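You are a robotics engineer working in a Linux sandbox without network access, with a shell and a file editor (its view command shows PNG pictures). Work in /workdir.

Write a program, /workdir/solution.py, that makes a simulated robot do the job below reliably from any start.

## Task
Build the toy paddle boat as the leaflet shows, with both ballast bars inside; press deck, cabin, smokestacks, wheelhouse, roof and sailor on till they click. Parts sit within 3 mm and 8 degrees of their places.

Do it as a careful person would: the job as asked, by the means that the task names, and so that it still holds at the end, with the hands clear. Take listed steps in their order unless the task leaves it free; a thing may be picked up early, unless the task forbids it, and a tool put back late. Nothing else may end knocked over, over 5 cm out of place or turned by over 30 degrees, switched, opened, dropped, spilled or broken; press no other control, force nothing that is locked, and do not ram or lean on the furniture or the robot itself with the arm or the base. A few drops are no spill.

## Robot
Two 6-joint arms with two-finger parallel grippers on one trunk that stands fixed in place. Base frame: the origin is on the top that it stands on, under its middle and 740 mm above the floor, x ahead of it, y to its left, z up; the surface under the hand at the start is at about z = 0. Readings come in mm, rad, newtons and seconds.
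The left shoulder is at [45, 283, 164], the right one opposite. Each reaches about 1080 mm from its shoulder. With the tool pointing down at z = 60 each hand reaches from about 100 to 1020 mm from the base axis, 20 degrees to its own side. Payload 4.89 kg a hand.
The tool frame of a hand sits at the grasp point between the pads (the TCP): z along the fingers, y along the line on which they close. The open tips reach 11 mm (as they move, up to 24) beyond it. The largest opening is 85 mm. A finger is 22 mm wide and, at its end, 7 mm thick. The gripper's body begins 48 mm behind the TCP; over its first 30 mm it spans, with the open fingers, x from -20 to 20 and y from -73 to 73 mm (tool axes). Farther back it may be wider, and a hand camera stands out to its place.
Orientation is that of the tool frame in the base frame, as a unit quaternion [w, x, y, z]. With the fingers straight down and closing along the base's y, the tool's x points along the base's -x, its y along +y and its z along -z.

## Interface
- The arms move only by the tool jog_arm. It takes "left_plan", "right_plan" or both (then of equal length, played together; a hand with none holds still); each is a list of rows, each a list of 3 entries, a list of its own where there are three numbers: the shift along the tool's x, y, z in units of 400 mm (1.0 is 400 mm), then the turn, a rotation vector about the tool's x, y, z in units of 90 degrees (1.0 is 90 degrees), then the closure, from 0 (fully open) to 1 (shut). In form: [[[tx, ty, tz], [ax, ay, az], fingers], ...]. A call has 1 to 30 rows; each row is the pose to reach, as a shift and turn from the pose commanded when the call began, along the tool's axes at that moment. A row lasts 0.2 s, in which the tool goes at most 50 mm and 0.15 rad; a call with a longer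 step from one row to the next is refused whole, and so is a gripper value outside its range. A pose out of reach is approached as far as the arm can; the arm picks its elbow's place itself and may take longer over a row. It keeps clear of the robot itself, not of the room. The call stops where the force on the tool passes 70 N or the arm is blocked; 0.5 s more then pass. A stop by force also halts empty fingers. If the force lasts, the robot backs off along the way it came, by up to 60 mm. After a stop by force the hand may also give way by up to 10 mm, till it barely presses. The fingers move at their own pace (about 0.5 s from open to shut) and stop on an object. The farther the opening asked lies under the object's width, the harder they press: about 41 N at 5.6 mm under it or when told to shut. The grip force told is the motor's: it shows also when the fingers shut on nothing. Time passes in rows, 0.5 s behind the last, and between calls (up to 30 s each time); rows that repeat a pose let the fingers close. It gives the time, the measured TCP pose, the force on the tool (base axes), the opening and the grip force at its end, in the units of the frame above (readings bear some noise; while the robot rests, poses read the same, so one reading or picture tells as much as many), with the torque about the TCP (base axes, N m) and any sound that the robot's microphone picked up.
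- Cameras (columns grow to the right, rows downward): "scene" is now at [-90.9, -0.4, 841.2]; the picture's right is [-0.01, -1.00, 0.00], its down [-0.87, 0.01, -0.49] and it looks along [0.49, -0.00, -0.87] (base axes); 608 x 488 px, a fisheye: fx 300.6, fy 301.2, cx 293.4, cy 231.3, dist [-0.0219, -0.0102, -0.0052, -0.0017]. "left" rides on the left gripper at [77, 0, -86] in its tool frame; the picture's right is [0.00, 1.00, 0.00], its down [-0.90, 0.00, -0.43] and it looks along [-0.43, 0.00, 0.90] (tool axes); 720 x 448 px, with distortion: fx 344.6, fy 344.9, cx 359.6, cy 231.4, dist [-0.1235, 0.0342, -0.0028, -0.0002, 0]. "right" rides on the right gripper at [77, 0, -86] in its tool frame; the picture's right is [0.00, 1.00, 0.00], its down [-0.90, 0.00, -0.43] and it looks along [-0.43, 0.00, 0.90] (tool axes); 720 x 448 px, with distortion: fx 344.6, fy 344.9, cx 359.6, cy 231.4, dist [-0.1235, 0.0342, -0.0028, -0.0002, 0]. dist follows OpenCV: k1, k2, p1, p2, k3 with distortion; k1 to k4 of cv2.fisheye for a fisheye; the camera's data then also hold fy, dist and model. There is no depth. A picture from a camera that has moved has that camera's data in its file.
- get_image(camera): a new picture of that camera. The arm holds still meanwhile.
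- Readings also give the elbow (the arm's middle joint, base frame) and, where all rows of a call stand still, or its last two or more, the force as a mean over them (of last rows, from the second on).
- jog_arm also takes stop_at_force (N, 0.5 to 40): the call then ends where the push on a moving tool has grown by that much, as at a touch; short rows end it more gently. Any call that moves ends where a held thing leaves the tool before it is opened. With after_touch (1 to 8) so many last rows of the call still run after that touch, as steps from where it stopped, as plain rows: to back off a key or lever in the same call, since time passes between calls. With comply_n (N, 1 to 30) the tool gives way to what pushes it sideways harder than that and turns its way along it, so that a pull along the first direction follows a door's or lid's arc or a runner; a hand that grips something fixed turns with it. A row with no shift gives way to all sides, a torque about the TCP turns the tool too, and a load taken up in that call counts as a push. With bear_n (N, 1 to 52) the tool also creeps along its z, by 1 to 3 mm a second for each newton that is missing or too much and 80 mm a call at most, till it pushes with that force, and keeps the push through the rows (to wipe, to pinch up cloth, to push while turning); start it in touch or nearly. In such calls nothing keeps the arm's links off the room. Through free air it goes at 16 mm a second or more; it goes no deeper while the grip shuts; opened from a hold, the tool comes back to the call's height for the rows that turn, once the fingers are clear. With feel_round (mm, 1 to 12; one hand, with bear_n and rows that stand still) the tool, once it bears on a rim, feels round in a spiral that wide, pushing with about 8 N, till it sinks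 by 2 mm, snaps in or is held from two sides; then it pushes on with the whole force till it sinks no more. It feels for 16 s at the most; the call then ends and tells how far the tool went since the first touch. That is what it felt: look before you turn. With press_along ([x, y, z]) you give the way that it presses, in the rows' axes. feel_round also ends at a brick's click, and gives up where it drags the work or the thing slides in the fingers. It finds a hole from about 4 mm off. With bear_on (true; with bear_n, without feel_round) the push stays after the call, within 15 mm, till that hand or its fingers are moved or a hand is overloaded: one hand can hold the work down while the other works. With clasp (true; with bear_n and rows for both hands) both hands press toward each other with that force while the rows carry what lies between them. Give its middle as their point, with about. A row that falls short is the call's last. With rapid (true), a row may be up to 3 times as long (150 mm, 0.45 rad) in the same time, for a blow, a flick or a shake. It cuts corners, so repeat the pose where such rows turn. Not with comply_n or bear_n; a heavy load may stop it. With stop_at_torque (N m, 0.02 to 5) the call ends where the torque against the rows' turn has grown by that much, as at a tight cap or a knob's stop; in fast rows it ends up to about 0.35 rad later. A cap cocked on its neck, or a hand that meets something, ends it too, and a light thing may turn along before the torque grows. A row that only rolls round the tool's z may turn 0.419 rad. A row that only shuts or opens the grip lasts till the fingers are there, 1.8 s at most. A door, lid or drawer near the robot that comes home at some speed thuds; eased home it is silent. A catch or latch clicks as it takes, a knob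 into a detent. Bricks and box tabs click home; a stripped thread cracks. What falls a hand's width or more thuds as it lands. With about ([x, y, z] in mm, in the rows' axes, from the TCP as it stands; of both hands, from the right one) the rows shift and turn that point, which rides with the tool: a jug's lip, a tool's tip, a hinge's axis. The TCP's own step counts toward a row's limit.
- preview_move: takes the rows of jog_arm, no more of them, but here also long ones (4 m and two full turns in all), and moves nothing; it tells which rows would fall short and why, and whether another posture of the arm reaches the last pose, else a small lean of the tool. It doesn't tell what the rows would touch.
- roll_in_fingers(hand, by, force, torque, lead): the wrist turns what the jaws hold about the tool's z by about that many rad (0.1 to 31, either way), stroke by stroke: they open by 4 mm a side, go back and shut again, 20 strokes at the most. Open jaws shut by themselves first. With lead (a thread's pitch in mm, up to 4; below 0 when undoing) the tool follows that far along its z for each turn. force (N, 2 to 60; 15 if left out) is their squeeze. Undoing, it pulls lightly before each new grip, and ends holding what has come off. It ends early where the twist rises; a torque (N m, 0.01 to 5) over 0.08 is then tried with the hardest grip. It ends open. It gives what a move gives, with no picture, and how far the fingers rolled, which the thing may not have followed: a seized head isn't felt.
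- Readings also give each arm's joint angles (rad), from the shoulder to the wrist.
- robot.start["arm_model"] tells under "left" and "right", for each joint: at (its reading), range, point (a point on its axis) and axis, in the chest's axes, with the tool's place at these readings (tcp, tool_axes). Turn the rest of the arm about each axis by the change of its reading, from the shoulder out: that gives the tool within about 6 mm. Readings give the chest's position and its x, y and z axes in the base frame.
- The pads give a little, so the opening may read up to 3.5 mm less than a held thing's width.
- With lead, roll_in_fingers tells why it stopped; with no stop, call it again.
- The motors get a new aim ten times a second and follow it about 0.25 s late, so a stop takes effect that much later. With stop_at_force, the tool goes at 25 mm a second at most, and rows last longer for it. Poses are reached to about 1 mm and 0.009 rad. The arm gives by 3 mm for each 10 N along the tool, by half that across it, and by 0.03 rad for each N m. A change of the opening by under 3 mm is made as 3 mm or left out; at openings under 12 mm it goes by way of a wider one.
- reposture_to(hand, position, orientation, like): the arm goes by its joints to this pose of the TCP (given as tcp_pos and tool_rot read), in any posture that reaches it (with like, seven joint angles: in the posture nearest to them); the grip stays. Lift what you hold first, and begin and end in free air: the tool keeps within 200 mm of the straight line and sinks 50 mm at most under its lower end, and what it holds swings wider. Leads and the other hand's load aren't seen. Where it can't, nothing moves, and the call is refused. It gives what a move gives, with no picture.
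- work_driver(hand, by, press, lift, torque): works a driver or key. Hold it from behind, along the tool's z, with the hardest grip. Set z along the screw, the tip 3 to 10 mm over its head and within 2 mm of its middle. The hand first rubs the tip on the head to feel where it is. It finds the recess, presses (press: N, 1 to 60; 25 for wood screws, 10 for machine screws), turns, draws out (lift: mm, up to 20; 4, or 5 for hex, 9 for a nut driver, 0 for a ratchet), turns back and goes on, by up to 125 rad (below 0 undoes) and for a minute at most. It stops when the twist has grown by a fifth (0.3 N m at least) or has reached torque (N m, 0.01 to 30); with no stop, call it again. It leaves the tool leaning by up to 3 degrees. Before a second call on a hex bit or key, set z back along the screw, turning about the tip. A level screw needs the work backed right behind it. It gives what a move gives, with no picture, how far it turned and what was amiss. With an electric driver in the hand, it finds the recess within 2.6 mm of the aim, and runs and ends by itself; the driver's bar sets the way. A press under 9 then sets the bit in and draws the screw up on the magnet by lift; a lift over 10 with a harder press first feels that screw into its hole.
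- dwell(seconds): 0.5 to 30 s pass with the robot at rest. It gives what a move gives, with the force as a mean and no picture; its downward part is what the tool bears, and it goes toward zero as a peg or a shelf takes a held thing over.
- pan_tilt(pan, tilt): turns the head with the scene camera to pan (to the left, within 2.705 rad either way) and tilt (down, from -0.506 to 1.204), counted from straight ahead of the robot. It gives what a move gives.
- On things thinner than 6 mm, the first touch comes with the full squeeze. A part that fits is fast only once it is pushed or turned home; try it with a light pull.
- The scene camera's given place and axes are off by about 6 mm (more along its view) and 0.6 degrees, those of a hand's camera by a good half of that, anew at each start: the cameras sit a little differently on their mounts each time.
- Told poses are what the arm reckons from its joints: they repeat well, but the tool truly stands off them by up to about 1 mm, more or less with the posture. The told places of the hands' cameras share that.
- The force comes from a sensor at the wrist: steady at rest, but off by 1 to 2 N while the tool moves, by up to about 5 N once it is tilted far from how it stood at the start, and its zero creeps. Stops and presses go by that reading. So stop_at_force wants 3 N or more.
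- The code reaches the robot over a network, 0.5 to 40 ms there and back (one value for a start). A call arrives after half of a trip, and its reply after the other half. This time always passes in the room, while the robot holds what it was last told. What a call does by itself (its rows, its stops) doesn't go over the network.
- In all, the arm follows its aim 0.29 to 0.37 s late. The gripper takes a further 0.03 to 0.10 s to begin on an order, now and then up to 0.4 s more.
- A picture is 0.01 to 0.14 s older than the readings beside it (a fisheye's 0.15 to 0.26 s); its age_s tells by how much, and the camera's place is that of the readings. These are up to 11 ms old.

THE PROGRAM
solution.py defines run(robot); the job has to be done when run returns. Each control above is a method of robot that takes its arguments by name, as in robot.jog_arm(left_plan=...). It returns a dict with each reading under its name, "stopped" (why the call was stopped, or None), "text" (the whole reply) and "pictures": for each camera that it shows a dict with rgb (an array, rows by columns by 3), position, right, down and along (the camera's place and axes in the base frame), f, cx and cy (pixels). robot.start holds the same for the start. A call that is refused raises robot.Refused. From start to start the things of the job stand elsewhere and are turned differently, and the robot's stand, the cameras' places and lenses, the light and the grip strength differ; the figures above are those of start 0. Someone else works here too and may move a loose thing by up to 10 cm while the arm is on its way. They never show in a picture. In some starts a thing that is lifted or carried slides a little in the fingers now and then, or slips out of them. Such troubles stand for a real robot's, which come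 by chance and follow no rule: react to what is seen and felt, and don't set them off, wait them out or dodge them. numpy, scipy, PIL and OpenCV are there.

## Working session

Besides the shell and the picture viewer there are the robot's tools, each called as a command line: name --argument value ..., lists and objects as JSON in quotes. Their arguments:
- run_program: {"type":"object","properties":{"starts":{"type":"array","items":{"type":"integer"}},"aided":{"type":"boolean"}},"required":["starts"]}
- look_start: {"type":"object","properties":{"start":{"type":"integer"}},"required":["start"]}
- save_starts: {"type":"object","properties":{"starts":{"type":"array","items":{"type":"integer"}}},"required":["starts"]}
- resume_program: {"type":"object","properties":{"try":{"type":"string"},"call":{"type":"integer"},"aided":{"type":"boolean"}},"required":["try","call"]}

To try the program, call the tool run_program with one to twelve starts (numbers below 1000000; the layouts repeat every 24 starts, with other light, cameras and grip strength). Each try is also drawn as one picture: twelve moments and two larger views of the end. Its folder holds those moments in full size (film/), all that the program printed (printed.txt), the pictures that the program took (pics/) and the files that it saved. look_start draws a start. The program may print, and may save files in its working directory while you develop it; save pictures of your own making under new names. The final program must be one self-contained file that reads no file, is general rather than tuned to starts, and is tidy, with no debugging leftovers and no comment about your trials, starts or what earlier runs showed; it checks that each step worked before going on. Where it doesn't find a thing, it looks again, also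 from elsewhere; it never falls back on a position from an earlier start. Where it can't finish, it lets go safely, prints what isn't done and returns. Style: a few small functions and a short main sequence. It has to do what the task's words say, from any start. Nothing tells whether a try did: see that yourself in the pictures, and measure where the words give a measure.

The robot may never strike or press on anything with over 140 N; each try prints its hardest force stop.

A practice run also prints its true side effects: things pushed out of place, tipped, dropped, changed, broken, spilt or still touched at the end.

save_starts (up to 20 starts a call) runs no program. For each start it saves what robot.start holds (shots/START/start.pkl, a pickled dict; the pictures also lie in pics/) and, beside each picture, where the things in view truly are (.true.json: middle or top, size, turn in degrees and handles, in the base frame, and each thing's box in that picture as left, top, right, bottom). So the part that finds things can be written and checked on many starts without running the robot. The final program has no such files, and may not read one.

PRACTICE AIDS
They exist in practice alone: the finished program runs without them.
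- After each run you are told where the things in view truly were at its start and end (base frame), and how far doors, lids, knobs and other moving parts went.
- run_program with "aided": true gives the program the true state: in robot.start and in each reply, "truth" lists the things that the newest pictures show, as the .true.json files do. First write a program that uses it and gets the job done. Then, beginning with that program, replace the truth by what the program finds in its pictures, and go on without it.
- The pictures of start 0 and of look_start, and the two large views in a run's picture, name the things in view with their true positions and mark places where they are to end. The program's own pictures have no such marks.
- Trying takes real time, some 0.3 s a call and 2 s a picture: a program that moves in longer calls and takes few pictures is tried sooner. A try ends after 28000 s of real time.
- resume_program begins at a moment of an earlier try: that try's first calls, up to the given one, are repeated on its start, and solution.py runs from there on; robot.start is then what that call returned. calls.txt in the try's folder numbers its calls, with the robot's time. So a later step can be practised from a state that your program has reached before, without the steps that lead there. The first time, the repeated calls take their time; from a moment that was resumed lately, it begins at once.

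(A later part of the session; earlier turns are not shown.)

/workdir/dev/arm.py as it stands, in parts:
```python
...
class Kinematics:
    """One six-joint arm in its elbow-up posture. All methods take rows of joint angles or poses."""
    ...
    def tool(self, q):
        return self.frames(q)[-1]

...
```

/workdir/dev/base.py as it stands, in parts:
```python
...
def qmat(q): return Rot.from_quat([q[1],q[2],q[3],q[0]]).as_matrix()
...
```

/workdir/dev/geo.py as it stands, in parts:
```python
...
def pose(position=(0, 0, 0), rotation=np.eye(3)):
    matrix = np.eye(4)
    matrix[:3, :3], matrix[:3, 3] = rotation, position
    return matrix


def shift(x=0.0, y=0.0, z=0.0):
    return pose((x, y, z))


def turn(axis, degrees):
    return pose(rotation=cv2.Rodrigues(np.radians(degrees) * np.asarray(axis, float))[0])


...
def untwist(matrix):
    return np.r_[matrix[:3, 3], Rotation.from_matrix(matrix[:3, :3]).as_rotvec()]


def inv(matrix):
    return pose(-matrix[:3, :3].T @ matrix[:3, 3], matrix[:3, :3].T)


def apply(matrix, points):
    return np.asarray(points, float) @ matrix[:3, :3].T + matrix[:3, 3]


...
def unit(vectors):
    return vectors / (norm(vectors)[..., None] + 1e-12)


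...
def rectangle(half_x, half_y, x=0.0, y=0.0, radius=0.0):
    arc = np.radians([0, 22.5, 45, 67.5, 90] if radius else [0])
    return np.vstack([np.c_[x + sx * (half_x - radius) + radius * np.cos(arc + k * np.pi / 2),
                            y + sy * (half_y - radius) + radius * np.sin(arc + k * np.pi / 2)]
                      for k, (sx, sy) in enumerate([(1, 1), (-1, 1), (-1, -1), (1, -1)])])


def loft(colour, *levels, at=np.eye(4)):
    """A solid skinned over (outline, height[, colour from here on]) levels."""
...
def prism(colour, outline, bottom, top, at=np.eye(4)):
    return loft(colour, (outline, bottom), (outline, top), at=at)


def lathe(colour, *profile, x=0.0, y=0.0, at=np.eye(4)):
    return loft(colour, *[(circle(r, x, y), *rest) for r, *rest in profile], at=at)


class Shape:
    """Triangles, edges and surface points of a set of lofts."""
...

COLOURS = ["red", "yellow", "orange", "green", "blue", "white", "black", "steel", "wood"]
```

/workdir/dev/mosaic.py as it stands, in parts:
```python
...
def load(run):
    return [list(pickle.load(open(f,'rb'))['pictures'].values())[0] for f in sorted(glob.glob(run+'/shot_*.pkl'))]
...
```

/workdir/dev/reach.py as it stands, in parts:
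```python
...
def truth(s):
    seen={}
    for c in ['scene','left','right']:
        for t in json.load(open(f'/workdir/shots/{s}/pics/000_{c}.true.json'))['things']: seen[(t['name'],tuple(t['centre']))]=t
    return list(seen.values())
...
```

View /workdir/v/a.png

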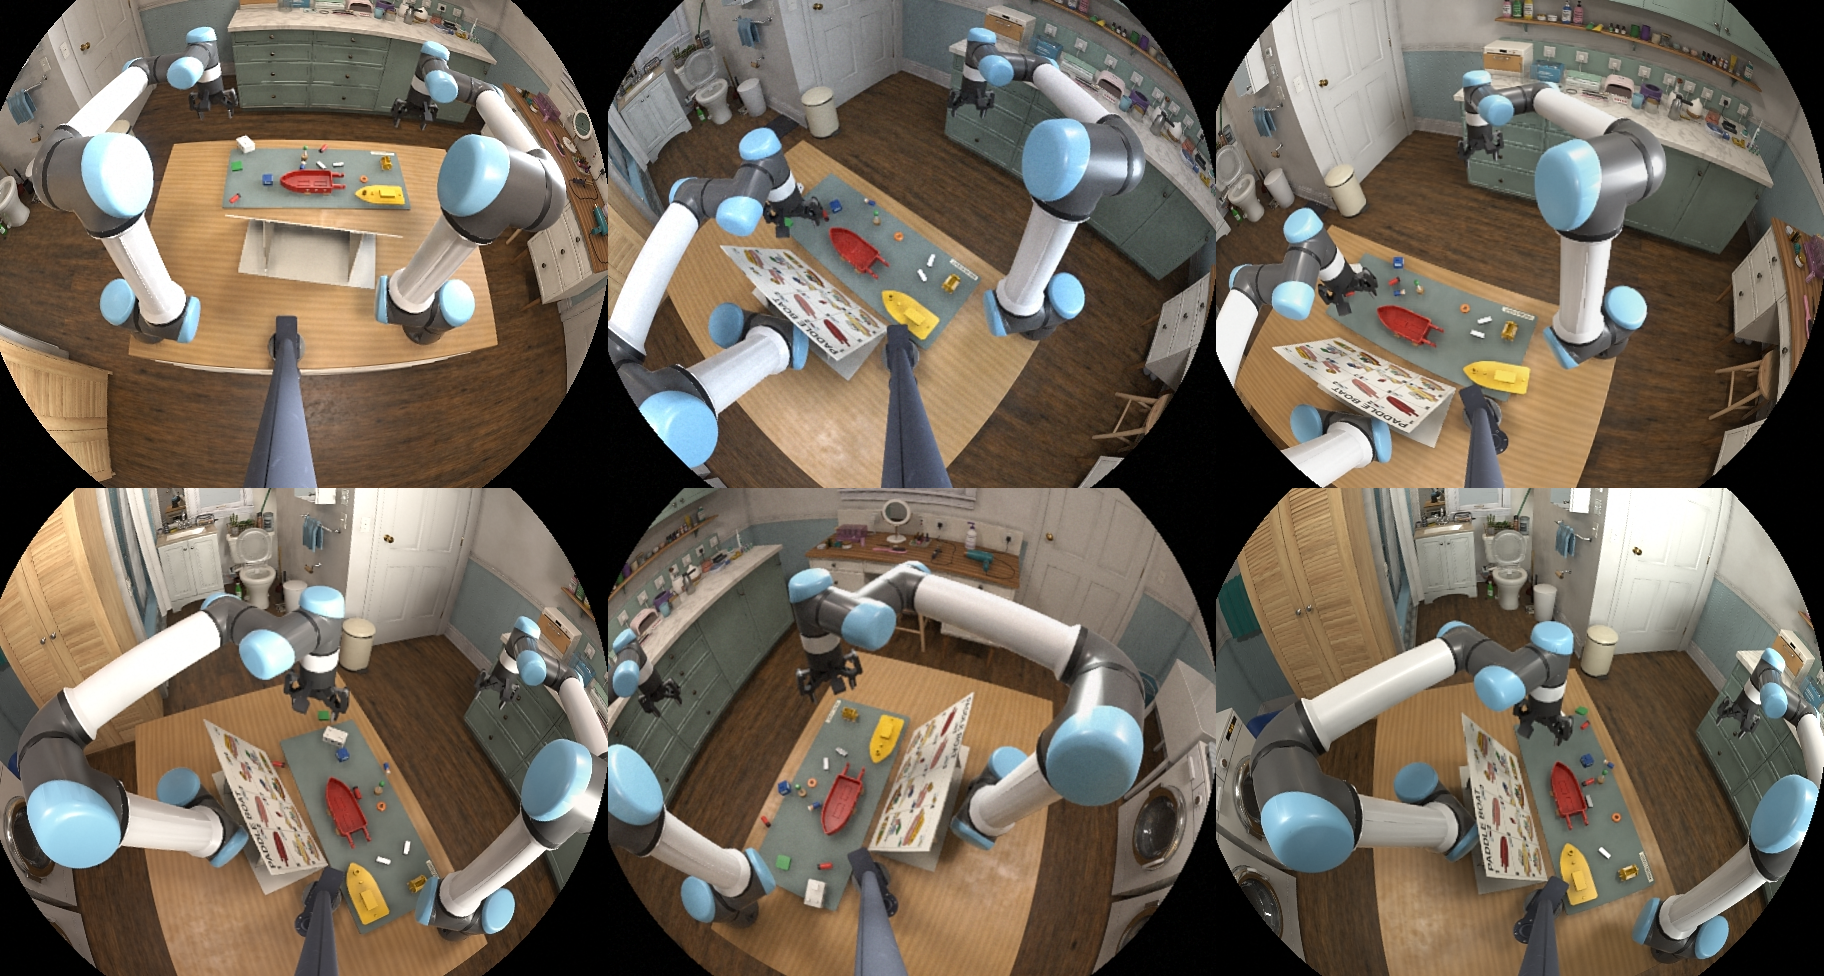

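View /workdir/v/b.png

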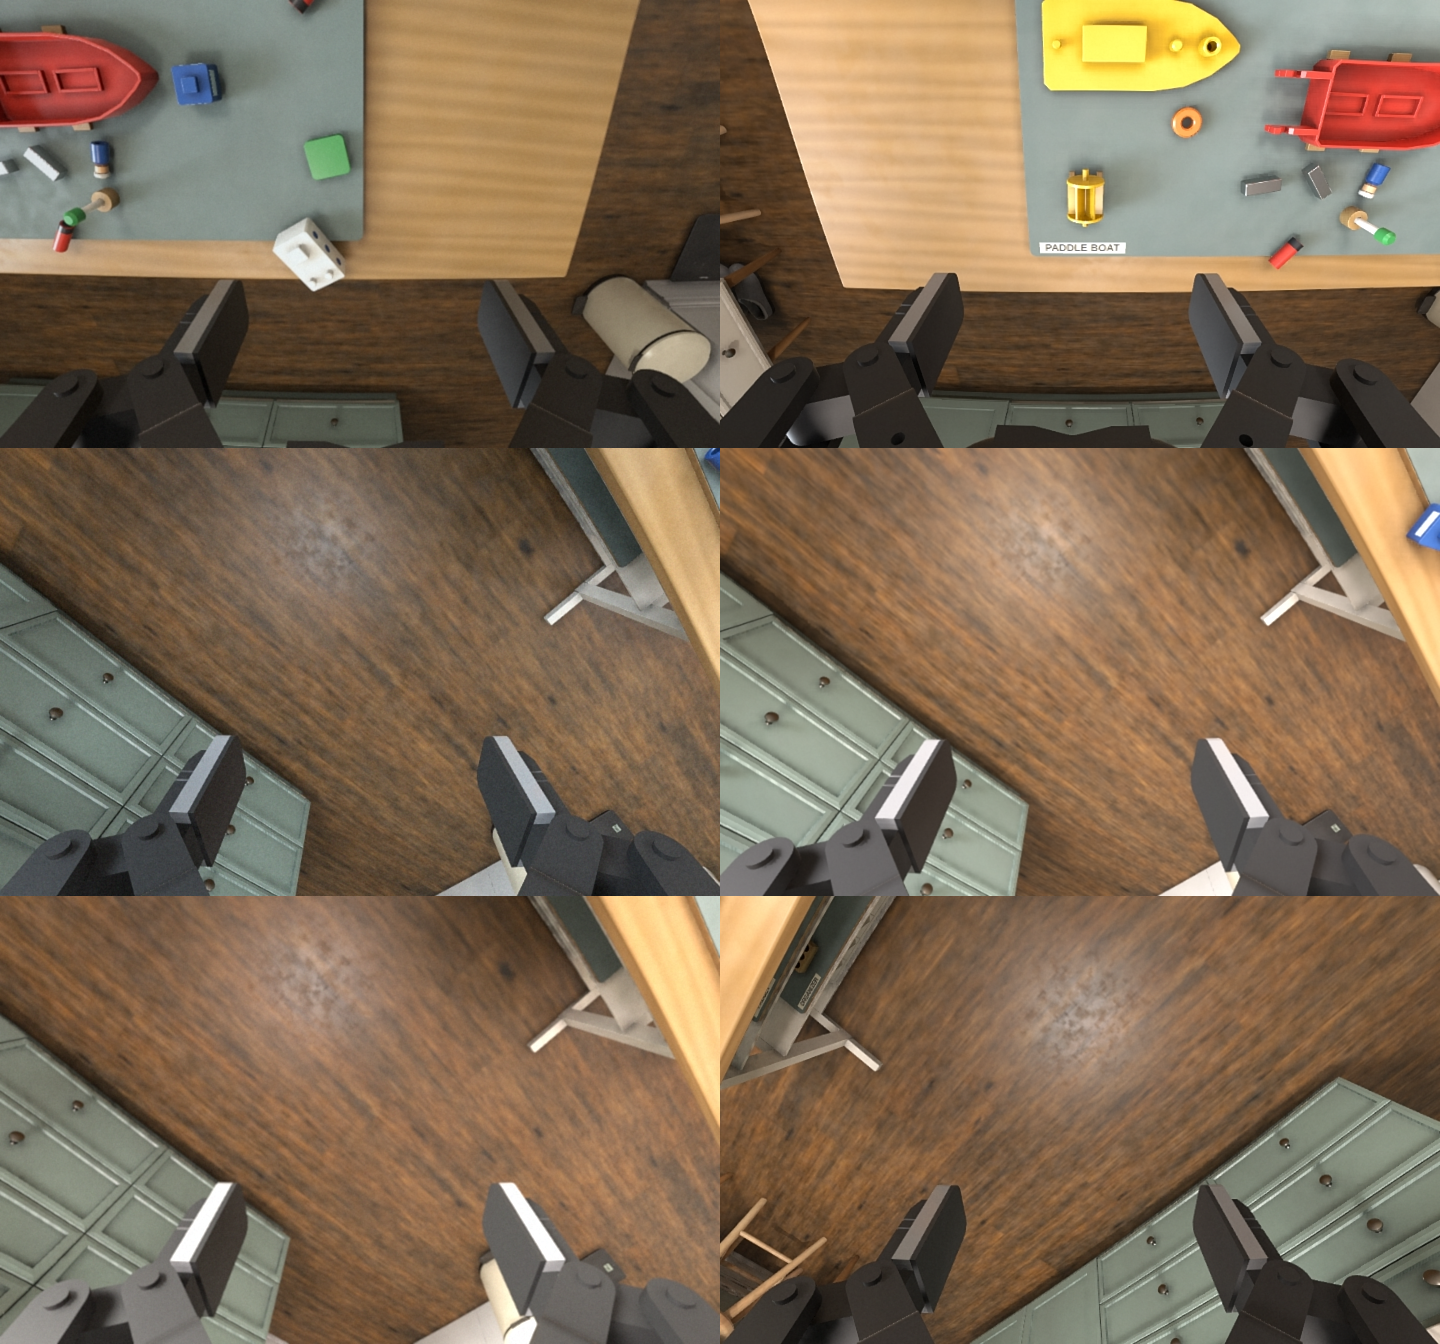

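```bash
cd /workdir/dev; python3 -c "
import pickle,numpy as np
b,p,m,vj=pickle.load(open('fit0.pkl','rb'))
print({k:round(float(v),2) for k,v in p.items()})
d=pickle.load(open('/workdir/shots/0/start.pkl','rb'))
print(d.keys()); print(d['arm_model']['left']); print(d['arm_model']['right']['range'])
from reach import *
for s in range(24):
    d=pickle.load(open(f'/workdir/shots/{s}/start.pkl','rb'))
    T=truth(s)
    g=lambda n:[t for t in T if n in t['name']]
    b=g('board')[0]; B=shift(*b['centre'][:2])@turn(Z,b['yaw']); lf=g('leaflet'); h=g('hull')[0]
    print(s,b['centre'][:2],b['yaw'],'hull',apply(inv(B),h['centre'])[:2].round(),h['yaw']-b['yaw'],'leaf',[(apply(inv(B),l['centre'])[:2].round(),l['yaw']-b['yaw']) for l in lf],np.round(d['left_joint angles'],1)[[0,1,3]],np.round(d['right_joint angles'],1)[[0,1,3]])
"
```

```text
{'ox0': -90.36, 'oc': 5.85, 'oy': 39.8, 'ox1': 11.41, 'ox2': 41.32, 'oy2': 35.32, 'ox3': 66.19, 'oy3': 24.4, 'ox4': 84.26, 'oy4': 10.24, 'ox5': 91.04, 'oy5': 2.97, 'hz': 31.49, 'hw': 2.68, 'hf': 3.09, 'hbs': 0.18, 'p1': -50.7, 'p2': 9.58, 'plx': 21.86, 'ply': 8.79, 'pz': 6.38, 'pw': 0.89, 'fy0': 22.54, 'fy1': 28.36, 'fe': -135.1, 'fz0': 12.63, 'fz1': 31.74, 'nx': -122.44, 'nw': 3.74, 'nz': 20.77, 'nc': 2.75, 'ncz': 2.94, 'dz0': 5.23, 'dz': 8.49, 'plc': -26.61, 'pl': 27.69, 'pw2': 14.6, 'plz': 21.23, 'sx': -77.67, 'sr': 3.85, 'sz': 15.66, 'rx': 29.24, 'rr': 4.77, 'rz': 21.61, 'mx': 59.32, 'mr': 7.82, 'mi': 4.33, 'mz': 24.82, 'cl': 37.02, 'cw': 23.03, 'cz': 27.43, 'cr': 3.0, 'csx': -22.03, 'csy': 11.55, 'csr': 4.27, 'csz': 35.65, 'cqx': 19.11, 'cq': 8.62, 'cqz': 35.01, 'w': 16.84, 'wz': 24.55, 'wr': 2.97, 'wq': 6.59, 'wqz': 30.18, 'r': 19.94, 'rr2': 5.03, 'roz': 9.14, 'kr': 7.91, 'kb': 30.91, 'kl': 39.57, 'ki': 5.85, 'ar': 8.33, 'az1': 18.86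, 'az2': 22.0, 'anr': 4.31, 'ahr': 6.52, 'ahz0': 24.17, 'ahz1': 31.93, 'acr': 7.71, 'acz': 37.0, 'gr': 14.57, 'gi': 5.84, 'gz': 9.03, 'gc': 1.8, 'gic': 1.54, 'tr': 3.99, 'tb': 7.44, 'tz0': 50.89, 'tz1': 62.96, 'tt': 4.55, 'er': 18.79, 'e0': 17.03, 'e1': 19.91, 'ea': 2.98, 'el': 30.78}
dict_keys(['stopped', 'text', 't', 'left_tcp_pos', 'left_tool_rot', 'left_force', 'left_moment', 'left_grip_width', 'left_grasp_force', 'left_joint angles', 'left_elbow', 'right_tcp_pos', 'right_tool_rot', 'right_force', 'right_moment', 'right_grip_width', 'right_grasp_force', 'right_joint angles', 'right_elbow', 'chest position', 'chest axes', 'head pan, tilt', 'pictures', 'arm_model'])
{'at': [0.10681, 0.25395, 0.00017, 1.47655, 1.72857, 1.57237, 0.10681], 'range': [[-2.96706, 2.96706], [-1.65806, 1.95477], [0.0, 0.0], [0.03491, 2.86234], [-1.15192, 4.76475], [-2.96706, 2.96706], [-3.05433, 3.05433]], 'point': [[60.0, 420.0, 0.0], [45.3, 282.8, 0.0], [45.3, 282.8, 0.0], [165.4, 401.7, 411.4], [550.2, 360.4, 349.0], [536.7, 234.1, 349.0], [636.0, 223.6, 248.8]], 'axis': [[0.0, 0.0, -1.0], [0.1066, 0.9943, 0.0], [0.0, 0.0, 0.0], [0.1066, 0.9943, 0.0], [-0.1066, -0.9943, 0.0], [0.9943, -0.1066, -0.002], [0.0018, -0.0018, 1.0]], 'slides': [False, False, False, False, False, False, False], 'tcp': [635.7, 223.9, 106.8], 'tool_axes': [[-1.0, 0.0, 0.0018], [0.0, 1.0, 0.0018], [-0.0018, 0.0018, -1.0]]}
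[[-2.96706, 2.96706], [-1.65806, 1.95477], [0.0, 0.0], [0.03491, 2.86234], [-1.15192, 4.76475], [-2.96706, 2.96706], [-3.05433, 3.05433]]
0 [600.0, -110.0] 90.0 hull [21. 40.] 0.0 leaf [] [0.1 0.3 1.5] [-0.2  0.1  1.6]
1 [600.0, -110.0] 90.0 hull [21. 40.] 0.0 leaf [(array([ 88., 307.]), -9.0)] [ 0.1 -0.   1.8] [0.1 0.2 1.6]
2 [346.0, 64.0] 45.0 hull [21. 40.] 0.0 leaf [(array([-10., 262.]), 3.0)] [ 0.2 -0.5  2.2] [0.  0.3 1.5]
3 [600.0, -110.0] 90.0 hull [21. 40.] 0.0 leaf [(array([ -2., 275.]), -3.0)] [0.3 0.2 1.6] [0.  0.3 1.4]
4 [346.0, -7.0] 45.0 hull [21. 40.] 0.0 leaf [(array([ 97., 302.]), 9.0)] [0.2 0.  1.6] [0.2 0.1 1.7]
5 [346.0, 64.0] 45.0 hull [21. 40.] 0.0 leaf [(array([ 13., 264.]), 4.0)] [ 0.3 -0.3  2.1] [0.  0.3 1.5]
6 [600.0, -110.0] 90.0 hull [21. 40.] 0.0 leaf [(array([ 13., 326.]), 14.0)] [0.3 0.1 1.6] [-0.1  0.2  1.5]
7 [346.0, -7.0] 45.0 hull [21. 40.] 0.0 leaf [(array([ 90., 278.]), 5.0)] [0.1 0.  1.8] [ 0.  -0.2  1.7]
8 [346.0, -7.0] 45.0 hull [21. 40.] 0.0 leaf [(array([ 75., 283.]), 2.0)] [-0.  -0.2  1.8] [0.2 0.  1.8]
9 [346.0, 64.0] 45.0 hull [21. 40.] 0.0 leaf [(array([ -9., 258.]), -1.0)] [ 0.2 -0.5  2.1] [0.  0.3 1.5]
10 [600.0, -110.0] 90.0 hull [21. 40.] 0.0 leaf [(array([-18., 297.]), 5.0)] [0.  0.3 1.5] [0.1 0.1 1.6]
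11 [600.0, -110.0] 90.0 hull [22. 40.] 0.0 leaf [(array([ 27., 301.]), 4.0)] [0.1 0.2 1.4] [ 0.1 -0.   1.7]
12 [276.0, -7.0] 45.0 hull [21. 40.] 0.0 leaf [(array([ 89., 266.]), 7.0)] [ 0.3 -0.4  1.9] [0.  0.3 1.5]Traceback (most recent call last):
  File "<string>", line 12, in <module>
    b=g('board')[0]; B=shift(*b['centre'][:2])@turn(Z,b['yaw']); lf=g('leaflet'); h=g('hull')[0]
      ~~~~~~~~~~^^^
IndexError: list index out of range
```

```bash
cd /workdir/dev
cat > parts.py <<'EOF'
from geo import *

# ---------------------------------------------------------------- the toy, its board and the leaflet
# The boat's x runs to the bow. A part's z runs up from its foot, or along the bar and the wheel's axle.

BOARD_TOP = 9.0
LYING = turn(X, 90)


def boat_outline(inset=0.0):
    half = np.array([(91.8, 3), (85, 10.2), (67, 24.4), (42, 35.4), (12, 39.9), (-84, 39.9), (-89.8, 34)])
    outline = np.vstack([half, half[::-1] * [1, -1]])
    ahead = unit(np.roll(outline, -1, 0) - outline) @ [[0, 1], [-1, 0]]
    behind = np.roll(ahead, 1, 0)
    return outline + inset * (ahead + behind) / (1 + (ahead * behind).sum(1))[:, None]


def pocket(x):
    outer, inner = rectangle(23.4, 10.4, x), rectangle(21.2, 8.2, x)
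    return loft("red", (outer, 4), (outer, 6.8), (inner, 6.8), (inner, 4.1))


def fork(y):
    profiles = ([(-134.4, 12.6), (-125.4, 12.6), (-125.4, 28.7), (-128.2, 31.7), (-134.4, 31.7)],
                [(-125.4, 12.6), (-118, 12.6), (-118, 21), (-125.4, 21)],
                [(-118, 12.6), (-89.8, 12.6), (-89.8, 31.7), (-115.2, 31.7), (-118, 28.7)])
    return [prism("red", profile, y - 2.9, y + 2.9, at=LYING) for profile in profiles]


def stud(colour, radius, foot, top, x, y=0.0):
    return lathe(colour, (radius, foot), (radius, top - 1), (radius - 1, top), x=x, y=y)


HULL = Shape(loft("red", (boat_outline(), 0), (boat_outline(), 31.6), (boat_outline(2.7), 31.6), (boat_outline(2.7), 4)),
             pocket(-50), pocket(10), *fork(25.5), *fork(-25.5))
BAR = Shape(prism("steel", rectangle(7, 7), -20, 20))
WHEEL = Shape(lathe("yellow", (3, -31), (3, -20), (18.8, -20), (18.8, -17), (3, -17),
                    (3, 17), (18.8, 17), (18.8, 20), (3, 20), (3, 31)))
DECK = Shape(prism("yellow", boat_outline(3.3), 0, 5.1), prism("yellow", boat_outline(), 5.1, 8.7),
             prism("yellow", rectangle(27.7, 14.6, -26), 8.7, 21.1),
             stud("yellow", 3.85, 8.7, 15.7, -77), stud("yellow", 4.8, 8.7, 21.6, 30),
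             lathe("yellow", (7.8, 8.7), (7.8, 24.9), (5.8, 24.9), (4.3, 23.4), (4.3, 9), x=60))
CABIN = Shape(prism("white", rectangle(37, 23, radius=3), 0, 27.7), prism("white", rectangle(8.6, 8.6, 19), 27.7, 35),
              stud("white", 4.3, 27.7, 35.7, -22, 11.5), stud("white", 4.3, 27.7, 35.7, -22, -11.5))
STACK = Shape(lathe("red", (5, 8), (5.8, 0), (7.9, 0), (7.9, 31, "black"), (7.9, 39.8)))
WHEELHOUSE = Shape(prism("blue", rectangle(16.9, 16.9, radius=3), 0, 24.7), prism("blue", rectangle(6.6, 6.6), 24.7, 30.4))
ROOF = Shape(prism("green", rectangle(20, 20, radius=5), 0, 9.4))
RING = Shape(lathe("orange", (7.3, 0), (12.8, 0), (14.6, 1.8), (14.6, 7.2), (12.8, 9), (7.3, 9), (5.8, 7.5), (5.8, 1.5), (7.3, 0.01)))
SAILOR = Shape(lathe("blue", (8.3, 0), (8.3, 18.9), (4.3, 22, "wood"), (6.5, 24.2), (6.5, 31.9, "white"),
                     (7.7, 32), (7.7, 36), (6.2, 37)))
MAST = Shape(lathe("white", (4, 0), (4, 50.9, "green"), (7.4, 51), (7.4, 63), (4.5, 66)))

BOARD_SIZE = np.array([335.0, 140.0])
BOARD = Shape(prism("board", rectangle(*BOARD_SIZE, radius=10), -BOARD_TOP, 0),
              *[prism("wood", rectangle(10, 4, x, y), 0, 5) for x in (-25, 41) for y in (-5, 85)],
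              *[prism("wood", rectangle(3, 23, x, -60), 0, 4) for x in (-254, -286)],
              lathe("wood", (11, 0), (11, 16), (5, 16), (5, 1), x=45, y=-85))
HULL_ON_BOARD = shift(43.3, 40)
LEAFLET = Shape(prism("white", rectangle(210, 152, y=152), -1, 1, at=shift(y=-96) @ turn(X, 59.65)),
                prism("white", rectangle(210, 96.5), 0, 3))


class Thing:
    def __init__(self, name, shape, pose=None):
        self.name, self.shape, self.pose = name, shape, pose

    def centre(self):
        return apply(self.pose, self.shape.centre)


class Part(Thing):
    """A loose part.

    seats:   its possible places in the hull's frame
    order:   how many turns about its z leave it looking the same; `reversible` if it may be turned end over end
    pinches: (frame on the line between the finger tips, closing along the frame's y; width) for each way to hold it
    entry:   how far above its seat it first meets the boat when it is off the mark
    button:  where to press it, if it clicks
    """

    def __init__(self, name, shape, seats, order, pinches, entry, button=None, reversible=False):
        super().__init__(name, shape)
        self.seats, self.order, self.pinches, self.entry, self.button = seats, order, pinches, entry, button
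        flips = [np.eye(4)] + [pose(shape.centre) @ turn(Y, 180) @ pose(-shape.centre)] * reversible
        self.likenesses = np.array([flip @ turn(Z, 360 * k / order) for flip in flips for k in range(order)])
        self.seat = None


ROUND = 24


def kit():
    """The parts in the leaflet's order."""
    pockets = [shift(x, 0, 11) @ turn(Y, 90) for x in (-50, 10)]
    funnels = [shift(-48, y, 64) for y in (11.5, -11.5)]
    return [
        *[Part("ballast bar", BAR, pockets, 4, [(shift(z=z), 14) for z in (0, 8)], 3, reversible=True) for _ in pockets],
        Part("paddle wheel", WHEEL, [shift(-121.7, 0, 24) @ LYING], ROUND, [(LYING @ shift(z=12), 40)], 10, reversible=True),
        Part("deck", DECK, [shift(z=27)], 1, [(shift(x, 0, 13), 29.5) for x in (-12, -30)], 5, button=(-8, 0, 21)),
        Part("cabin", CABIN, [shift(-26, 0, 36)], 1, [(shift(z=13), 46), (shift(z=13) @ turn(Z, 90), 74)], 12, button=(0, 0, 28)),
        *[Part("smokestack", STACK, funnels, ROUND, [(shift(z=z), 16) for z in (22, 28)], 8, button=(0, 0, 40)) for _ in funnels],
        Part("wheelhouse", WHEELHOUSE, [shift(-7, 0, 64)], 4, [(shift(z=12), 34)], 7, button=(0, 0, 31)),
        Part("roof", ROOF, [shift(-7, 0, 89)], 4, [(shift(z=4), 40)], 6, button=(0, 0, 10)),
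        Part("life ring", RING, [shift(30, 0, 36)], ROUND, [(shift(z=3.5), 29)], 12, reversible=True),
        Part("sailor", SAILOR, [shift(-77, 0, 36)], ROUND, [(shift(z=z), 16.5) for z in (10, 15)], 7, button=(0, 0, 37)),
        Part("mast", MAST, [shift(60, 0, 36)], ROUND, [(shift(z=54), 15), (shift(z=38), 8)], 16)]
EOF
sed -i 's/"steel", "wood"\]/"steel", "wood", "board"]/' geo.py
cat > ../solution.py <<'EOF'
import sys,pickle
sys.path.insert(0,'/workdir/dev')
from arm import *
from base import qmat
def run(robot):
    r=robot.start
    for h,side in (('left',1),('right',-1)):
        m=robot.start['arm_model'][h]; k=Kinematics(side,np.add(m['point'][0],r['chest position']),np.delete(m['range'],2,0))
        q=np.delete(r[h+'_joint angles'],2)
        def cfg(lean,fore): return np.array([q[0],lean,fore-lean,fore,np.pi/2,q[5]])
        for goal in (cfg(q[1],max(0.9,q[1]+0.5)),cfg(-0.55,0.75)):
            q0=np.delete(r[h+'_joint angles'],2); n=int(abs(goal-q0).max()/0.05)+1
            T=k.tool(np.linspace(q0,goal,n+1)[1:]); T0=pose(r[h+'_tcp_pos'],qmat(r[h+'_tool_rot']))
            rows=[[list(s[:3]/400),list(s[3:]/np.pi*2),0] for s in (untwist(inv(T0)@t) for t in T)]
            r=robot.jog_arm(**{h+'_plan':rows})
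            print(h,n,r['stopped'],np.round(np.delete(r[h+'_joint angles'],2)-goal,2),r[h+'_tcp_pos'],[l for l in r['text'].split('\n') if not l.startswith(('t:','left_','right_','chest','head','left joints','right joints'))])
    p=robot.get_image(camera='scene'); p['read']=r; p['start']={k:v for k,v in robot.start.items() if k!='pictures'}
    pickle.dump(p,open('shot_000_scene.pkl','wb'))
EOF
python3 -c "import parts; print(len(parts.kit()))"
```

```text
12
```

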